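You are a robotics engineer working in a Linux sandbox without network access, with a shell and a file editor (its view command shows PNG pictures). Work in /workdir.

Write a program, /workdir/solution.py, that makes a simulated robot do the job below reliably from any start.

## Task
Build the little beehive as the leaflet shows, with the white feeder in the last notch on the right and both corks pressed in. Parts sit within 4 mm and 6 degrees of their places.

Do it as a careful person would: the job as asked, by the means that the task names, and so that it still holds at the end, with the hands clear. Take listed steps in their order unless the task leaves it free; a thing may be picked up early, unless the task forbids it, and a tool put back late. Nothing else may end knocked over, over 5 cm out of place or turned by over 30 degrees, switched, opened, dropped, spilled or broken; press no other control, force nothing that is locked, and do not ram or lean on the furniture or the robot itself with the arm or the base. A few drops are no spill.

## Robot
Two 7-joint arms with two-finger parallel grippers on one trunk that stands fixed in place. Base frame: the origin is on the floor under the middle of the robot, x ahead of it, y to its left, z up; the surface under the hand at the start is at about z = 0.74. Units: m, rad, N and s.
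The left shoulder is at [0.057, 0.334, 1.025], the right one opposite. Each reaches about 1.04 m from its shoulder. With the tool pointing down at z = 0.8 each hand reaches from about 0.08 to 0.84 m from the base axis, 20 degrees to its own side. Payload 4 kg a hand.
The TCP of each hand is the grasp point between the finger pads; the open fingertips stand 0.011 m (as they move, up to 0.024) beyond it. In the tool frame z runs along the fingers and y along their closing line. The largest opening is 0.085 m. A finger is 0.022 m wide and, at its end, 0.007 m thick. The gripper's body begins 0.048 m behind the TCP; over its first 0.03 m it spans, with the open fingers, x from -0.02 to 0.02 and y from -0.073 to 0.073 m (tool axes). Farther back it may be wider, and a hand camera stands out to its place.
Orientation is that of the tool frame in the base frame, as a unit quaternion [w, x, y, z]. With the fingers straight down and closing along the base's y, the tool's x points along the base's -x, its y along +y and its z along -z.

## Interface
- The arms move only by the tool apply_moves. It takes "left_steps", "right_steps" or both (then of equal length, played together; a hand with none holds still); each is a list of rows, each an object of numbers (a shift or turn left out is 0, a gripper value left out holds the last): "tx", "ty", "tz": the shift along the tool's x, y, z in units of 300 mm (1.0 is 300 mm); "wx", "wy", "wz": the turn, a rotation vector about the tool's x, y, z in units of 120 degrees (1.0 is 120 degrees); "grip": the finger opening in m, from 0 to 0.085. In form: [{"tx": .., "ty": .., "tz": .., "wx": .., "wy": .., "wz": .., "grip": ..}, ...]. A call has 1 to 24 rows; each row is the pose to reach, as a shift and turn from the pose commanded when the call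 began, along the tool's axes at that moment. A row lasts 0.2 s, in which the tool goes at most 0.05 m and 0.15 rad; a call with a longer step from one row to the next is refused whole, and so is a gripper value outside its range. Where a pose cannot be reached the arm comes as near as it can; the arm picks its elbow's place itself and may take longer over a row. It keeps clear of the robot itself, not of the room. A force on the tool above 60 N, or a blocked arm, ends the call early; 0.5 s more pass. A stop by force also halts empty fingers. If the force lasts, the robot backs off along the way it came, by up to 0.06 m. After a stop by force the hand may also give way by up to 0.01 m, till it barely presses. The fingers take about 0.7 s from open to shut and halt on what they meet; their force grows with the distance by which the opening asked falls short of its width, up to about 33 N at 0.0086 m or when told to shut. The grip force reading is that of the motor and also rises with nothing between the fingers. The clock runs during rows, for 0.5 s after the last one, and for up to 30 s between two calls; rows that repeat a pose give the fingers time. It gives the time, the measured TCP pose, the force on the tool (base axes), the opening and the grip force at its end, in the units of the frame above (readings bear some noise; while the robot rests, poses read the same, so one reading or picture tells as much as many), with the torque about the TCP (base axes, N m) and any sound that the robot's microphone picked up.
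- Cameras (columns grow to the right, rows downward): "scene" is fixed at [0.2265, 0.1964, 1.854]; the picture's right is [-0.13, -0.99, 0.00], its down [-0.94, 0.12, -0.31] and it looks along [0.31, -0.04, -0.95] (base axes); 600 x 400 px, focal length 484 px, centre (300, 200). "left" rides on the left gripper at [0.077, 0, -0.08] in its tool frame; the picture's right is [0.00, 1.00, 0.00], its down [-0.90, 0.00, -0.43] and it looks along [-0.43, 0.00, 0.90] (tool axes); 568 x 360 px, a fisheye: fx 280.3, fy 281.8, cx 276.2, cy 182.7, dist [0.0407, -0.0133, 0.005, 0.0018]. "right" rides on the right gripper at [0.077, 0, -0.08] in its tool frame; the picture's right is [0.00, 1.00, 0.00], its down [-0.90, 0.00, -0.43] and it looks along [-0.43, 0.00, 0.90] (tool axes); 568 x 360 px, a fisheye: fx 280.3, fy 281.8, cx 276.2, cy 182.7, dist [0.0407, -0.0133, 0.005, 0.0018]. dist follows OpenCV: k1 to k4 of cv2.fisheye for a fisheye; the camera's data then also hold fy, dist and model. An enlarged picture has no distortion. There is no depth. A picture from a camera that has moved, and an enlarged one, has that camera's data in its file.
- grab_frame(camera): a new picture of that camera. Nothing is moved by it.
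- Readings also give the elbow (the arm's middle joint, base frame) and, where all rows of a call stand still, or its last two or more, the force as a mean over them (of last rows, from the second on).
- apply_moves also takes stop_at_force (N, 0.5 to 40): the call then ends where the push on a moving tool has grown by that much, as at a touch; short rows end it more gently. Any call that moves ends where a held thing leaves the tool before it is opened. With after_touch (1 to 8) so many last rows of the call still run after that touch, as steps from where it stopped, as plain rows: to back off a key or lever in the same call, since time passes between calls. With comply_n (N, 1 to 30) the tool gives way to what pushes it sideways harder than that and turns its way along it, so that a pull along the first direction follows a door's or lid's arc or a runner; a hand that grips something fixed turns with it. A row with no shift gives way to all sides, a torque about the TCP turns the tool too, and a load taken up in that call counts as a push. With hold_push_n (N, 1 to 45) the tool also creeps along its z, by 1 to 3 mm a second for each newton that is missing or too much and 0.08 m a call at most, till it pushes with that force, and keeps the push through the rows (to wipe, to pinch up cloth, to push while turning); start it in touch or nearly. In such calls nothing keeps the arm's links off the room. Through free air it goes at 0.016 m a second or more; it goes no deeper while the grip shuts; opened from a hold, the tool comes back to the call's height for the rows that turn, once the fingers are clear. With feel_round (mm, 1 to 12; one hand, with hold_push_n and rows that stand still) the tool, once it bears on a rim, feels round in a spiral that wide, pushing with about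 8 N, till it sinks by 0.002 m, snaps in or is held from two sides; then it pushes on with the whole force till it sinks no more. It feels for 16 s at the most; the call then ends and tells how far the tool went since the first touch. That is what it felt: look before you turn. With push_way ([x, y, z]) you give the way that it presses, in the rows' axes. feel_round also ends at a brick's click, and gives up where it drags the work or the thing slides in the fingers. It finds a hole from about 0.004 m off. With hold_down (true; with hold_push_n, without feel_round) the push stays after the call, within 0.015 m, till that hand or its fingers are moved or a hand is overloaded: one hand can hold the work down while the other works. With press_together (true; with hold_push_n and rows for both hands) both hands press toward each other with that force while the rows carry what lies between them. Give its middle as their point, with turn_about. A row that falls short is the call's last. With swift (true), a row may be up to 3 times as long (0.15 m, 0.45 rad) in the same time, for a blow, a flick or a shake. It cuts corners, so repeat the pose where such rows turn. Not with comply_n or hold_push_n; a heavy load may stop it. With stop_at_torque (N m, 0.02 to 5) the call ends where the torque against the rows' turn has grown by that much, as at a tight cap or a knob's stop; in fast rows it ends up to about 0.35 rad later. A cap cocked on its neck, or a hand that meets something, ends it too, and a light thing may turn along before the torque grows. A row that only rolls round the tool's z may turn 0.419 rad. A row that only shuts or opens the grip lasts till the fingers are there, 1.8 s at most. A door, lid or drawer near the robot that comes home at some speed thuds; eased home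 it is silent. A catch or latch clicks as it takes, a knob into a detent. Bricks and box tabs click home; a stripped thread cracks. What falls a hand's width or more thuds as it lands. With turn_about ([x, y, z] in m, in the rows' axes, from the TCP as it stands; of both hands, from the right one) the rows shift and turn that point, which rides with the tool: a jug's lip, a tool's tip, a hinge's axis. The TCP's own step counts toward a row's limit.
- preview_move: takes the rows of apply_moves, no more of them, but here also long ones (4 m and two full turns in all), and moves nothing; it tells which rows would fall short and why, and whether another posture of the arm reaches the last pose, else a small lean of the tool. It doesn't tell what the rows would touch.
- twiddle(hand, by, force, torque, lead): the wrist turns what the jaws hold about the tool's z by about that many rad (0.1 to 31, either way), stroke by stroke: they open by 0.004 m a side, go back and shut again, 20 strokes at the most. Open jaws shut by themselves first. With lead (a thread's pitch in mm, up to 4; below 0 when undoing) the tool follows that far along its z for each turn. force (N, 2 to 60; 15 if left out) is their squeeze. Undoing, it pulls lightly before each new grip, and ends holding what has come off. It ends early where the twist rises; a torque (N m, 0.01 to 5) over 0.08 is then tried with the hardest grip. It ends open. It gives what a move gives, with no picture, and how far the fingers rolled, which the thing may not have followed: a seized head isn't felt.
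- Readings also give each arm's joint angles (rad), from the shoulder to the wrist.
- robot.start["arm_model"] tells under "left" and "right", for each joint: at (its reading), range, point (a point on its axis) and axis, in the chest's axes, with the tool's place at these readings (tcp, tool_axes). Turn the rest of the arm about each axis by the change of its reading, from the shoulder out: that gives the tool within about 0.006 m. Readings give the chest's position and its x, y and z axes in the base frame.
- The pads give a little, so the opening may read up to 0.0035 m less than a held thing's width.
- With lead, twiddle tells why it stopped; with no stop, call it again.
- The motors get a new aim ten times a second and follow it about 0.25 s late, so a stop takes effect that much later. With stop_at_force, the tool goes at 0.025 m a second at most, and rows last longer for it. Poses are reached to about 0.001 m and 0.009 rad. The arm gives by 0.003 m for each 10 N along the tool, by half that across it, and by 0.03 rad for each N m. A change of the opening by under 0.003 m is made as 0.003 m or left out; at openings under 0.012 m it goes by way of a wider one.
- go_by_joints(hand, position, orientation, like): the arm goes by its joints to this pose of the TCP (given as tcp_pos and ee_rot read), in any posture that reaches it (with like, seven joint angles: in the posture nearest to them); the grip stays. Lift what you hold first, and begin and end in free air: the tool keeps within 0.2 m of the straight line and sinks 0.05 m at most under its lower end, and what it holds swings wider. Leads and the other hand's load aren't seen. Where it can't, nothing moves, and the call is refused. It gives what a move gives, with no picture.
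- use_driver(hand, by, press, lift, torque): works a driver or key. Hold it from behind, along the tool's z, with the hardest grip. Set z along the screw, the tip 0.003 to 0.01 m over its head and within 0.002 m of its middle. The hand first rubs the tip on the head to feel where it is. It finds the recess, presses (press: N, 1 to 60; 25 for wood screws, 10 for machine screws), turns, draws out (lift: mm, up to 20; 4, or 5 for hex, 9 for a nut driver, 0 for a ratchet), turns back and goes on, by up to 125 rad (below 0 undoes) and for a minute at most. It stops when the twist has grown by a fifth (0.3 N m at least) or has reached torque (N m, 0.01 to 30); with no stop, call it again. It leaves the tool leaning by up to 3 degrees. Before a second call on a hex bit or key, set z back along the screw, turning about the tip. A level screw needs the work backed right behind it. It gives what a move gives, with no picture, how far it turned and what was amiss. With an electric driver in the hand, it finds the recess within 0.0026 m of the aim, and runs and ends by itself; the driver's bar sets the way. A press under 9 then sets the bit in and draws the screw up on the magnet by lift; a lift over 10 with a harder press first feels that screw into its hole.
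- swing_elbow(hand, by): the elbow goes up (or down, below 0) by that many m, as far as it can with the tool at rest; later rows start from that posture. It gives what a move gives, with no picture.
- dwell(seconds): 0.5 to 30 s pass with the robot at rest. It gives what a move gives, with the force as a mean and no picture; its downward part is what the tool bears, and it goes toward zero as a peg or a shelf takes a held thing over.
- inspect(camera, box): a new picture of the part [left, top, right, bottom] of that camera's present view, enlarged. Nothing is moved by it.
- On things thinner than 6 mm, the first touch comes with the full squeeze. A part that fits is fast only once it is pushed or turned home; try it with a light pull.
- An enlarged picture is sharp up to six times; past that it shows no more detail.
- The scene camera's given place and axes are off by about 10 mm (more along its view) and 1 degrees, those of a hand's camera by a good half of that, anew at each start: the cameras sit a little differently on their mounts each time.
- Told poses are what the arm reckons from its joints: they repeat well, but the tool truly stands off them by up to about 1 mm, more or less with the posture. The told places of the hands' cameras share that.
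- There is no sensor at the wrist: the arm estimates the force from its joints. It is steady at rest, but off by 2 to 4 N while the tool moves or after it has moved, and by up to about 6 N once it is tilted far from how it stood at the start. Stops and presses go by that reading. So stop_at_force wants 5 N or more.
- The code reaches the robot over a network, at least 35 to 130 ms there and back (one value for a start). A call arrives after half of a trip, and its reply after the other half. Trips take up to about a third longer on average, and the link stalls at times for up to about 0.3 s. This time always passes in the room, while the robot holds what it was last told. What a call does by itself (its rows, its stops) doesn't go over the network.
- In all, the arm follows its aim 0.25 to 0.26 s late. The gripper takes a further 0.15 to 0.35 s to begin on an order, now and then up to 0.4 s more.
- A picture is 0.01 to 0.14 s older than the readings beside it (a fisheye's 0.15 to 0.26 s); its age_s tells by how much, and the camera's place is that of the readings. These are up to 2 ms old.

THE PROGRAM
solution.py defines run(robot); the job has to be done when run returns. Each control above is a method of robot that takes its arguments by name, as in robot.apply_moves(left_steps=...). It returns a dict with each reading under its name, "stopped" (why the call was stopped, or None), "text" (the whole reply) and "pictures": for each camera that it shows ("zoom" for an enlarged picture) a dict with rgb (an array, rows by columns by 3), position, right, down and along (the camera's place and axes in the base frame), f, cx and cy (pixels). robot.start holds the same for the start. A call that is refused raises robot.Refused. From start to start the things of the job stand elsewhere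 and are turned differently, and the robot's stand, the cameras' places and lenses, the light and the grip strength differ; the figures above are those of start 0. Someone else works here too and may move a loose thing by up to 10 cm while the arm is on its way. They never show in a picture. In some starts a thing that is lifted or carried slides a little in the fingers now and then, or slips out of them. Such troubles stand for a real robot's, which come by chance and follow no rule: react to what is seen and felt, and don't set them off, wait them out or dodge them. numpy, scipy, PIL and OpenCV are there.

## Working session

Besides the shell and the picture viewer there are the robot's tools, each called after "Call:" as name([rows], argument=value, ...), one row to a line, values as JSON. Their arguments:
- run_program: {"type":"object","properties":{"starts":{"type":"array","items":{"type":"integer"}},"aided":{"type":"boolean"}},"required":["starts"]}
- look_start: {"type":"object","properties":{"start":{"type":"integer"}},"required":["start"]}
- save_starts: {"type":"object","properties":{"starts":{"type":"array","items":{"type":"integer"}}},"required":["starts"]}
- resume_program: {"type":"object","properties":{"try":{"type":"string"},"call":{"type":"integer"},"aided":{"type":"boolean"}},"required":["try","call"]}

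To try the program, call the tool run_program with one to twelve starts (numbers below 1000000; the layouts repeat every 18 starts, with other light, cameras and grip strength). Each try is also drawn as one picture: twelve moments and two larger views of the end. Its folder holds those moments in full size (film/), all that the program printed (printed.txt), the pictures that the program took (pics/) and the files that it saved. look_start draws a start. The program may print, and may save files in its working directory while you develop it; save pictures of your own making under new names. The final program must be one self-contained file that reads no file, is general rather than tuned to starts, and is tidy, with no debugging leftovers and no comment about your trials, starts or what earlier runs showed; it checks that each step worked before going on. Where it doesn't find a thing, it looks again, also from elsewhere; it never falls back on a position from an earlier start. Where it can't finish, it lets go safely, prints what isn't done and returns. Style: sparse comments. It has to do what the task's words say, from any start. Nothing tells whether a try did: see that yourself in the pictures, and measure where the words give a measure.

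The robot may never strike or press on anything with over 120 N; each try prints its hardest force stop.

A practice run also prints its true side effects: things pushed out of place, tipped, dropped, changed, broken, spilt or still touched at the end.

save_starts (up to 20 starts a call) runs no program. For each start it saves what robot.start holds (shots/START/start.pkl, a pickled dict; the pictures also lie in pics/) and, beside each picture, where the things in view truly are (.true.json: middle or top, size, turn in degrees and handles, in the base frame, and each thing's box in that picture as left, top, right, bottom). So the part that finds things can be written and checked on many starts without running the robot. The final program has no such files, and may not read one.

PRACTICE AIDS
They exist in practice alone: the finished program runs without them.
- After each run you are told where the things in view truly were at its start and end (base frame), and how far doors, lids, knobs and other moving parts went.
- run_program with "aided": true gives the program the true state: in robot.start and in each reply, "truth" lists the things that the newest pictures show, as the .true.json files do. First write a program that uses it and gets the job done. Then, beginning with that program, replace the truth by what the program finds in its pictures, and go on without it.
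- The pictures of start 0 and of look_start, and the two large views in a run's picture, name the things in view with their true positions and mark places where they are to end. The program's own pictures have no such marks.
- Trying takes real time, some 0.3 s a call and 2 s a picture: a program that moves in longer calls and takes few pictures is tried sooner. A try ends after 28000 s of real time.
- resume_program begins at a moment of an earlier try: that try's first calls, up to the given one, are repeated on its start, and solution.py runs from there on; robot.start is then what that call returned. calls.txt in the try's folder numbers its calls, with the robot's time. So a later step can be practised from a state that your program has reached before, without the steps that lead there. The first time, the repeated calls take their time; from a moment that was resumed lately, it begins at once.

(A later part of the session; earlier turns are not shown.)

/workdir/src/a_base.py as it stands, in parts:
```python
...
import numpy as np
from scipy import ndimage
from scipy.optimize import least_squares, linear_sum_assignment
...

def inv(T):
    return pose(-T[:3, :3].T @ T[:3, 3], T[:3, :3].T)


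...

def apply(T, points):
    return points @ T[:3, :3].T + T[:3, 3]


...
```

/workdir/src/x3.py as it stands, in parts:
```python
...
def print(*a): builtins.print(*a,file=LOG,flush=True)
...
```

Call:
run_program(starts=[2], aided=true)

```text
start 2: the program crashed; ended at 64 s after 45 calls; force stops 0; side effects: none; picture: runs/013_start2/film.png
truly, at the start (base frame, m): hive floor middle [0.502, 0.05, 0.753], turned -90.0 degrees; floor screen middle [0.342, 0.116, 0.748], turned -88.0 degrees; corner post middle [0.642, 0.25, 0.807], turned 161.0 degrees; corner post middle [0.482, 0.515, 0.807], turned -80.0 degrees; corner post middle [0.657, 0.457, 0.807], turned 169.0 degrees; corner post middle [0.653, 0.363, 0.807], turned 42.0 degrees; hive front middle [0.359, 0.312, 0.796], turned -80.0 degrees; hive back middle [0.51, 0.337, 0.796], turned -80.0 degrees; hive side middle [0.412, 0.321, 0.796], turned -80.0 degrees; hive side middle [0.461, 0.329, 0.796], turned -80.0 degrees; entrance gate middle [0.73, 0.047, 0.743], turned 144.0 degrees; comb frame middle [0.352, -0.129, 0.804], turned -92.0 degrees; comb frame middle [0.35, -0.169, 0.804], turned -92.0 degrees; comb frame middle [0.348, -0.209, 0.804], turned -92.0 degrees; comb frame middle [0.347, -0.249, 0.804], turned -92.0 degrees; comb frame middle [0.345, -0.289, 0.804], turned -92.0 degrees
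truly, at the end (base frame, m): hive floor middle [0.502, 0.05, 0.753], turned -90.0 degrees; floor screen middle [0.342, 0.116, 0.748], turned -88.0 degrees; corner post middle [0.642, 0.25, 0.807], turned 161.0 degrees; corner post middle [0.482, 0.515, 0.807], turned -80.0 degrees; corner post middle [0.657, 0.457, 0.807], turned 169.0 degrees; corner post middle [0.653, 0.363, 0.807], turned 42.0 degrees; hive front middle [0.359, 0.312, 0.796], turned -80.0 degrees; hive back middle [0.51, 0.337, 0.796], turned -80.0 degrees; hive side middle [0.412, 0.321, 0.796], turned -80.0 degrees; hive side middle [0.461, 0.329, 0.796], turned -80.0 degrees; entrance gate middle [0.73, 0.047, 0.743], turned 144.0 degrees; comb frame middle [0.352, -0.129, 0.804], turned -92.0 degrees; comb frame middle [0.35, -0.169, 0.804], turned -92.0 degrees; comb frame middle [0.348, -0.209, 0.804], turned -92.0 degrees; comb frame middle [0.347, -0.249, 0.804], turned -92.0 degrees; comb frame middle [0.345, -0.289, 0.804], turned -92.0 degrees
Traceback (most recent call last):
  File "solution.py", line 1342, in run
    try: _run(robot)
         ~~~~^^^^^^^
  File "solution.py", line 1317, in run
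    for k in range(3): mv((0,0,-5),2,hold,**o)
                       ~~^^^^^^^^^^^^^^^^^^^^^
  File "solution.py", line 1314, in mv
    L.append((np.array(d),n,hold,bool(o),*shown(a.pose,C),a.joints))
                                          ~~~~~^^^^^^^^^^
  File "solution.py", line 1339, in shown
    def shown(A, B): return ((A[:3, 3] - B[:3, 3]) * 1000).round(1), np.degrees(rotvec(A @ inv(B))).round(1)
                                                                                ~~~~~~^^^^^^^^^^^^
  File "solution.py", line 37, in rotvec
    return Rotation.from_matrix(R[:3, :3]).as_rotvec()
           ~~~~~~~~~~~~~~~~~~~~^^^^^^^^^^^
  File "scipy/spatial/transform/_rotation.pyx", line 1143, in scipy.spatial.transform._rotation.Rotation.from_matrix
ValueError: Non-positive determinant (left-handed or null coordinate frame) in rotation matrix 0: [[ 0.  0. -0.]
 [ 0.  0. -0.]
 [-0. -0.  0.]].
```

```bash
cd /workdir; grep '^E' runs/013*/log.txt | tr -s ' ' | sed 's/\[ /[/g;s/ \]/]/g;s/False/F/;s/True/T/;s/^E //'
```

```text
(no output)
```

```bash
cd /workdir; python3 - <<'E'
import re
p='src/a_base.py'; s=open(p).read()
a=s.index("def inv(T):"); b=s.index("def apply(")
s=s[:a]+s[b:]
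s=s.replace("from scipy import ndimage","from numpy.linalg import inv\nfrom scipy import ndimage")
open(p,'w').write(s)
for p in('src/b_shapes.py','src/h_build.py'):
    s=open(p).read(); s=re.sub(r"squared\((.*)\)\n",r"\1\n",s); open(p,'w').write(s)
import numpy as np
L=[l for l in open('runs/013_start2/log.txt') if ' l ' in l and '#' in l]
k=max(i for i,l in enumerate(L) if 'jgo' in l); L=L[k:]
ds=[(0,0,0)]+([(0,0,-5)]*3+[(0,0,0),(1,0,0),(1,0,0),(-1,0,0),(0,1,0),(0,-1,0),(0,-.5,0),(0,0,1),(0,0,-1),(0,0,0)])*4
c=np.array([550,100,1000.])
for d,l in list(zip(ds,L))[:33]:
    c+=d; v=[np.array(x.split(),float) for x in re.findall(r'\[(.*?)\]',l)]; print(d,(v[0]-c).round(1),v[1])
E
```

```text
(0, 0, 0) [-0.1 -0.4  0.2] [ 2.3 -1.1  0.7]
(0, 0, -5) [-0.3  0.  -0.3] [ 1.5 -0.3  1.6]
(0, 0, -5) [-0.3  0.2  0. ] [ 1.3 -0.5  0.3]
(0, 0, -5) [ 0.1  0.3 -0.4] [ 1.6 -0.8  0.2]
(0, 0, 0) [0.  0.3 0. ] [ 1.6 -0.8  0.2]
(1, 0, 0) [ 0.2 -0.1 -0.1] [ 1.4 -0.9  0.5]
(1, 0, 0) [0.2 0.4 0. ] [ 0.5 -1.   0.8]
(-1, 0, 0) [ 0.1 -0.1 -0.1] [ 0.9 -0.8  1. ]
(0, 1, 0) [-0.2  0.   0.2] [1.2 0.3 1.6]
(0, -1, 0) [ 0.2 -0.2  0. ] [ 1.1 -0.1  1.8]
(0, -0.5, 0) [0.2 0.3 0. ] [ 1.  -0.1  1.8]
(0, 0, 1) [0.2 0.5 0.1] [ 1.  -0.1  1.4]
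(0, 0, -1) [0.2 0.5 0.2] [ 1.  -0.4  1.6]
(0, 0, 0) [0.2 0.5 0.2] [ 1.1 -0.5  1.6]
(0, 0, -5) [0.3 0.3 0.4] [ 0.9 -0.8  1.3]
(0, 0, -5) [0.3 0.2 0.6] [ 0.5 -0.4  1.8]
(0, 0, -5) [0.4 0.1 0.4] [ 0.4 -0.7  1.6]
(0, 0, 0) [0.3 0.1 0.3] [ 0.4 -0.8  1.7]
(1, 0, 0) [ 0.6 -0.1  0.1] [-0.3 -1.2  2.2]
(1, 0, 0) [-0.4 -0.1  0.2] [-0.2 -1.2  2.2]
(-1, 0, 0) [ 0.6 -0.1  0.2] [-0.2 -1.1  2.2]
(0, 1, 0) [ 0.  -0.3  0.3] [ 0.4 -0.9  2. ]
(0, -1, 0) [0.  0.7 0.3] [ 0.3 -1.   2.1]
(0, -0.5, 0) [0.5 0.2 0.2] [ 1.4 -0.4  1.5]
(0, 0, 1) [-0.1 -0.3  0.3] [ 1.1 -0.4  0.9]
(0, 0, -1) [-0.1 -0.1  0.1] [ 0.9 -0.5  1.6]
(0, 0, 0) [-0.1 -0.1  0.1] [ 1.  -0.6  1.6]
(0, 0, -5) [-0.4 -0.3  0.5] [ 1.3 -1.4  2.1]
(0, 0, -5) [ 0.3 -0.6 -0.3] [ 0.9 -0.6  1.2]
(0, 0, -5) [-0.1 -0.3 -0.4] [ 1.  -1.6  1.6]
(0, 0, 0) [ 0.1 -0.4 -0.3] [ 0.9 -1.5  1.6]
(1, 0, 0) [-0.2  0.2 -0.3] [ 1.2 -1.1  1.1]
(1, 0, 0) [ 0.3 -0.4 -0.1] [ 1.1 -1.5  0.7]
```

```bash
cd /workdir; ls; wc -l src/*.py; cat build.sh; cat src/a_base.py src/b_shapes.py src/b2_kit.py
```

```text
__pycache__
build.sh
dev.py
lg.sh
meas.py
mock.py
mont.py
mounts.pkl
mounts0.pkl
ov.py
pics
runs
sheet.py
shots
solution.py
src
start0
t1.py
t10.py
t11.py
t12.py
t13.py
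t14.py
t15.py
t2.py
t3.py
t4.py
t5.py
t6.py
t7.py
t8.py
t8b.py
t9.py
th0.pkl
v
    91 src/a_base.py
    81 src/b2_kit.py
   164 src/b_shapes.py
   364 src/c_fit.py
   248 src/d_find.py
    85 src/dev0.py
   215 src/e_arm.py
   134 src/f_bench.py
    62 src/f_survey.py
   210 src/g_plan.py
   321 src/h_build.py
    19 src/m0.py
    27 src/x1.py
    27 src/x2.py
    41 src/x3.py
    16 src/x4.py
    23 src/z_dev.py
  2128 total
#!/bin/bash
# build.sh dev|final [modules]
mode=$1; shift
mods=${@:-a_base b_shapes b2_kit c_fit d_find e_arm f_bench g_plan h_build}
if [ $mode = dev ]; then (for m in $mods z_dev; do cat src/$m.py; done) > solution.py
else (for m in $mods; do cat src/$m.py; done) | grep -v '# DEV' > solution.py; fi
python3 -m py_compile solution.py && wc -l solution.py
"""Builds the little beehive: finds the parts by fitting their shapes to pictures and sets them in one by one."""
import contextlib
import itertools
import time
from collections import namedtuple
from functools import cached_property, lru_cache

import cv2
import numpy as np
from numpy.linalg import inv
from scipy import ndimage
from scipy.optimize import least_squares, linear_sum_assignment
from scipy.spatial import cKDTree
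from scipy.spatial.transform import Rotation

MM = 0.001
PI = np.pi
TABLE = 0.74
HANDS = ("left", "right")
EX, EY, EZ = np.eye(3)


# ---------------------------------------------------------------- poses

def pose(p=(0, 0, 0), R=None):
    T = np.eye(4)
    T[:3, 3] = p
    if R is not None:
        T[:3, :3] = R
    return T


def rot(v):
    return cv2.Rodrigues(np.asarray(v, float))[0]


def rotvec(R):
    return Rotation.from_matrix(R[:3, :3]).as_rotvec()


def at(x=0.0, y=0.0, z=0.0, yaw=0.0):
    """A pose given in millimetres."""
    return pose(np.array([x, y, z]) * MM, rot(EZ * yaw))


def turn(v):
    return pose(R=rot(v))


def apply(T, points):
    return points @ T[:3, :3].T + T[:3, 3]


def shifted(T, d):
    return pose(T[:3, 3] + d, T[:3, :3])


def nudged(T, step, pivot):
    R = rot(step[3:])
    return pose(R @ (T[:3, 3] - pivot) + pivot + step[:3], R @ T[:3, :3])


def norm(v):
    return float(np.linalg.norm(v))


def unit(v):
    return v / (np.linalg.norm(v, axis=-1, keepdims=True) + 1e-12)


def gap(A, B):
    return norm(A[:3, 3] - B[:3, 3]), norm(rotvec(A[:3, :3].T @ B[:3, :3]))


def yaw_of(T):
    return np.arctan2(T[1, 0], T[0, 0])


def wrap(a):
    return (a + PI) % (2 * PI) - PI


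def thin(rows, count):
    return rows if len(rows) <= count else rows[np.random.default_rng(0).permutation(len(rows))[:count]]


def segment_distance(p, a, b):
    t = np.clip((p - a) @ (b - a) / ((b - a) @ (b - a) + 1e-12), 0, 1)
    return np.linalg.norm(p - a - t[..., None] * (b - a), axis=-1)


# ---------------------------------------------------------------- shapes (millimetres)

TOP, WOOD, GREEN, YELLOW, RED, WHITE, OTHER = (1 << k for k in range(7))
METAL = WHITE | OTHER
ANY = WOOD | GREEN | YELLOW | RED | METAL


def block(colour, x, y, z, holes=()):
    """Boxes that make up a block with square holes; a single number is a half width."""
    def span(*ranges):
        return np.array([(-r, r) if np.isscalar(r) else sorted(r) for r in ranges], float).T
    pieces = [span(x, y, z)]
    for hole in holes:
        h, kept = span(*hole), []
        for b in pieces:
            if np.any(h[0] >= b[1]) or np.any(h[1] <= b[0]):
                kept.append(b)
                continue
            for axis, side in itertools.product((2, 0, 1), (0, 1)):
                if b[0, axis] < h[side, axis] < b[1, axis]:
                    kept.append(b.copy())
                    kept[-1][1 - side, axis] = b[side, axis] = h[side, axis]
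        pieces = kept
    return [(b[0] * MM, b[1] * MM, colour) for b in pieces]


def around(c, r):
    return c - r, c + r


class Shape:
    """A union of boxes, with sample points on its edges and faces."""

    def __init__(self, boxes, rings=(), pitch=3.0, round_=False):
        self.lo, self.hi, self.colours = (np.array(a) for a in zip(*boxes))
        picks = np.array(list(itertools.product((False, True), repeat=3)))
        self.bound(np.where(picks, self.hi[:, None], self.lo[:, None]))
        if pitch:
            self.sample_edges(rings, pitch * MM, round_)
            self.sample_faces(2 * pitch * MM)
            self.skin = np.vstack([self.edge[::3], thin(self.face, 250)])
            self.slack = np.zeros(len(self.skin))

    def bound(self, corners):
        lo, hi = corners.min((0, 1)), corners.max((0, 1))
        self.corners, self.middle, self.half, self.radius = corners, (lo + hi) / 2, (hi - lo) / 2, norm(hi - lo) / 2

    @cached_property
    def outward(self):
        """Which face points have nothing of the shape in front of them."""
        return ~np.any([self.inside(self.face + far * self.normal) for far in np.arange(0.002, 0.05, 0.0035)], axis=0)

    def inside(self, p):
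        p = p[..., None, :]
        return ((p > self.lo) & (p < self.hi)).all(-1).any(-1)

    def sample_edges(self, rings, pitch, round_):
        points, ways = [], []
        for a in () if round_ else range(3):
            b, c = (a + 1) % 3, (a + 2) % 3
            cuts = np.unique(np.r_[self.lo[:, a], self.hi[:, a]].round(6))
            lines = {(u, v) for lo, hi in zip(self.lo.round(6), self.hi.round(6))
                     for u in (lo[b], hi[b]) for v in (lo[c], hi[c])}
            for u, v in sorted(lines):
                probe = np.zeros((4, len(cuts) - 1, 3))
                probe[..., a] = (cuts[1:] + cuts[:-1]) / 2
                probe[..., b] = u + 1e-5 * np.array([[1], [1], [-1], [-1]])
                probe[..., c] = v + 1e-5 * np.array([[1], [-1], [1], [-1]])
                change = np.diff(np.r_[0, self.inside(probe).sum(0) == 1, 0].astype(int))
                for start, end in zip(cuts[change > 0], cuts[change < 0]):
                    n = max(1, round((end - start) / pitch))
                    p = np.zeros((n, 3))
                    p[:, a], p[:, b], p[:, c] = start + (np.arange(n) + 0.5) * (end - start) / n, u, v
                    points.append(p)
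                    ways.append(np.tile(np.eye(3)[a], (n, 1)))
        for x, y, z, r in rings:
            t = np.linspace(0, 2 * PI, 28, endpoint=False)
            points.append(np.c_[x + r * np.cos(t), y + r * np.sin(t), z + 0 * t] * MM)
            ways.append(np.c_[-np.sin(t), np.cos(t), 0 * t])
        self.edge, self.way = np.vstack(points), np.vstack(ways)

    def sample_faces(self, pitch):
        points, normals, colours = [], [], []
        for (lo, hi, colour), a, side in itertools.product(zip(self.lo, self.hi, self.colours), range(3), (-1, 1)):
            counts = np.maximum(1, np.round((hi - lo) / pitch)).astype(int)
            ticks = [l + (np.arange(n) + 0.5001) * (h - l) / n for l, h, n in zip(lo, hi, counts)]
            ticks[a] = [hi[a] if side > 0 else lo[a]]
            normal = side * np.eye(3)[a]
            p = np.stack(np.meshgrid(*ticks), -1).reshape(-1, 3)
            p = p[~self.inside(p + 1e-5 * normal)]
            points.append(p)
            normals.append(np.tile(normal, (len(p), 1)))
            colours += [colour] * len(p)
        self.face, self.normal, self.tint = np.vstack(points), np.vstack(normals), np.array(colours)

    def hides(self, eye, points, grow=0.0):
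        """Which sight lines from the eye to the points pass through the shape."""
        ray = points - eye
        step = 1 / np.where(np.abs(ray) < 1e-9, 1e-9, ray)
        last = 1 - 0.0008 / np.linalg.norm(ray, axis=1)

        def crossed(lo, hi, rows):
            a, b = (lo - grow - eye) * step[rows, None], (hi + grow - eye) * step[rows, None]
            enter, leave = np.minimum(a, b).max(2), np.maximum(a, b).min(2)
            return ((enter < leave - 1e-6) & (enter < last[rows, None]) & (leave > 0)).any(1)
        hit = crossed(self.middle - self.half, self.middle + self.half, slice(None))
        hit[hit] = crossed(self.lo, self.hi, hit.copy())
        return hit

    def distance(self, points):
        d = np.maximum(self.lo - points[:, None], points[:, None] - self.hi)
        return (np.linalg.norm(np.maximum(d, 0), axis=2) + np.minimum(d.max(2), 0)).min(1)


class Group(Shape):
    """Bodies that move as one, in the frame of the first."""

    def __init__(self, bodies):
        self.members = [b.put(inv(bodies[0].T) @ b.T) for b in bodies]
        corners, self.edge, self.face = (np.concatenate([apply(m.T, getattr(m.shape, name)) for m in self.members])
                                         for name in ("corners", "edge", "face"))
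        self.way, self.normal = (np.concatenate([getattr(m.shape, name) @ m.T[:3, :3].T for m in self.members])
                                 for name in ("way", "normal"))
        self.tint = np.concatenate([m.shape.tint for m in self.members])
        self.bound(corners)

    def inside(self, p):
        return np.any([m.shape.inside(apply(inv(m.T), p)) for m in self.members], axis=0)

    def hides(self, eye, points, grow=0.0):
        hit = np.zeros(len(points), bool)
        for m in self.members[::-1]:
            hit[~hit] = m.shape.hides(apply(inv(m.T), eye), apply(inv(m.T), points[~hit]), grow)
        return hit


class Body:
    def __init__(self, kind, T, shape=None):
        self.kind, self.T, self.shape = kind, T, shape or SHAPES[kind]
        self.quality = 0.0

    @property
    def middle(self):
        return apply(self.T, self.shape.middle)

    @property
    def bottom(self):
        return apply(self.T, self.shape.corners)[..., 2].min()

    def put(self, T):
        return Body(self.kind, T, self.shape)


def joined(bodies):
    return Body(bodies[0].kind, bodies[0].T, Group(bodies) if len(bodies) > 1 else bodies[0].shape)


def carry(bodies, T):
    """Moves the first body to a pose, and the others with it."""
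    change = T @ inv(bodies[0].T)
    for body in bodies:
        body.T = change @ body.T


CORNERS = ((1, 1), (-1, 1), (-1, -1), (1, -1))
NOTCHES = (-70, -42, -14, 14, 42, 70)
DECK = 26
STRIP_SOCKETS, STRIP_SLOT = (-120, -58, 4, 66), 124


def kit():
    teeth = [(around(x, 6.8), 7, (90, 101)) for x in NOTCHES]
    sockets = [(around(97 * a, 8.35), around(68 * b, 8.35), (11, 27)) for a, b in CORNERS]
    grooves = [((-16, -8), (-3.5, 9.5), 200), ((-3.5, 9.5), (-16, -8), 200)]
    slots = [(99, around(y, 6.9), (6, 40)) for y in (-75, -25, 25, 75)]

    def hanger(colour, holes=()):
        ends = [((6 * a, 12 * a), (64 * b, 78 * b), 20) for a, b in CORNERS]
        return block(colour, 11, 77, (-9, 0), [*ends, *holes]) + block(colour, 5.9, 15.8, (0, 16.5))

    def disc(r, z):
        return [box for a in (0.3, PI / 4, PI / 2 - 0.3) for box in block(WOOD, r * np.cos(a), r * np.sin(a), z)]
    return {
        "floor": Shape(block(WOOD, 118, 89, (0, DECK), [(56, 36, (21.5, 27)), (46, 26.5, 30), *sockets])
                       + block(YELLOW, 46, (-125, -89), (10, 18))),
        "screen": Shape(block(WHITE, 55, 35, (0, 3.4)) + block(WHITE, 21, 5.5, (3.4, 17)), pitch=2),
        "post": Shape(block(WOOD, 15, 15, (0, 120), grooves) + block(WOOD, 8, 8, (-14, 0)), pitch=2),
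        "side": Shape(block(GREEN, 59.4, 6, (0, 100)), pitch=2),
        "back": Shape(block(GREEN, 88.4, 6, (0, 100), teeth)),
        "front": Shape(block(YELLOW, 88.4, 6, (0, 100), [*teeth, (16, 7, (4, 16))])
                       + block(METAL, 29, (-12, -6), (4, 33.5), [(18, 20, 40), (23.2, 10, 40)])),
        "gate": Shape(block(RED, 22.5, (-3.1, 0), (0, 68), [(around(x, 3.55), 9, (6, 14.8)) for x in (-11, 0, 11)])
                      + block(RED, 8.9, (-17.6, -3.1), (51.2, 67.2)), pitch=1.5),
        "frame": Shape(hanger(WOOD) + block(WOOD, 7.7, 50, (-80, -9), [(9, 44, (-74, 0))])
                       + block(YELLOW, 2, 44, (-74, -9))),
        "feeder": Shape(hanger(WHITE, [(6.8, (20 * s, 43 * s), 30) for s in (1, -1)]) + block(WHITE, 10.5, 50, (-80, -9))),
        "roof": Shape(block(GREEN, 122, 93, (0, 34), [(114, 85, 26)]) + block(WOOD, 40, 8, (34, 54)),
                      rings=[(70 * s, 34 * s, 34, 10.3) for s in (1, -1)]),
        "cork": Shape(disc(14.8, (10.5, 21.2)) + disc(9.8, (0, 10.5)),
                      rings=[(0, 0, 21.2, 15), (0, 0, 10.5, 15)], pitch=2, round_=True),
        "strip": Shape(block(WOOD, 145, 30, (0, 30), [*((around(x, 8.7), 8.7, (15, 31)) for x in STRIP_SOCKETS),
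                                                      (around(STRIP_SLOT, 2.1), 23.2, (8, 31))])),
        "rack": Shape(block(WOOD, 55, 96, (0, 30), [(35, 99, 40), *slots])),
        "stand": Shape(block(WOOD, 125, 76, (0, 90), [(130, 66, (10, 99))])),
    }


SHAPES = kit()


def fingertip(opening):
    """How far the fingertips stand beyond the TCP."""
    return np.sqrt(0.05715 ** 2 - (opening / 2 - 0.005) ** 2) - 0.0322


@lru_cache(None)
def hand_shape(opening_mm, camera):
    half, tip = opening_mm / 2, fingertip(opening_mm * MM) / MM
    boxes = block(OTHER, 20, 43, (-100, -47)) + block(OTHER, 38, 38, (-300, -100))
    if camera:
        boxes += (block(OTHER, (-56, 96), 16, (-120, -80), [((-34, 60), 20, (-100, 0))])
                  + block(OTHER, (38, 80), 45, (-165, -132)) + block(OTHER, 50, 50, (-360, -250)))
    for s in (1, -1):
        boxes += (block(OTHER, 11, (s * half, s * (half + 7)), (tip - 38, tip - 2))
                  + block(OTHER, 9, (s * half, s * (half + 7)), (tip - 2, tip))
                  + block(OTHER, 7.5, (s * (half + 7), s * (half + 13)), (tip - 38, tip - 6))
                  + block(OTHER, 18, (s * half, s * (half + 16)), (-50, tip - 38))
                  + block(OTHER, 15, (s * (half + 16), s * (half + 34)), (tip - 56, tip - 41))
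                  + block(OTHER, 15, (s * (half + 16), s * (0.66 * half + 47)), (tip - 72, tip - 56))
                  + block(OTHER, 15, (s * 40, s * (0.27 * half + 62)), (-95, tip - 72)))
    shape = Shape(boxes, pitch=0)
    skin, slack = [], []
    for lo, hi in zip(shape.lo, shape.hi):
        pitch, extra = (0.006, 0) if hi[2] > -0.01 else (0.011, 0.002) if hi[2] > -0.09 else (0.02, 0.008)
        grid = np.stack(np.meshgrid(*[np.linspace(l, h, int((h - l) / pitch) + 2) for l, h in zip(lo, hi)]), -1)
        skin.append(grid[((grid == lo) | (grid == hi)).any(-1)])
        slack += [extra] * len(skin[-1])
    shape.skin, shape.slack = np.vstack(skin), np.array(slack)
    return shape


def hand_at(T, opening, camera=True):
    return Body("hand", T, hand_shape(round(opening / MM), camera))
```

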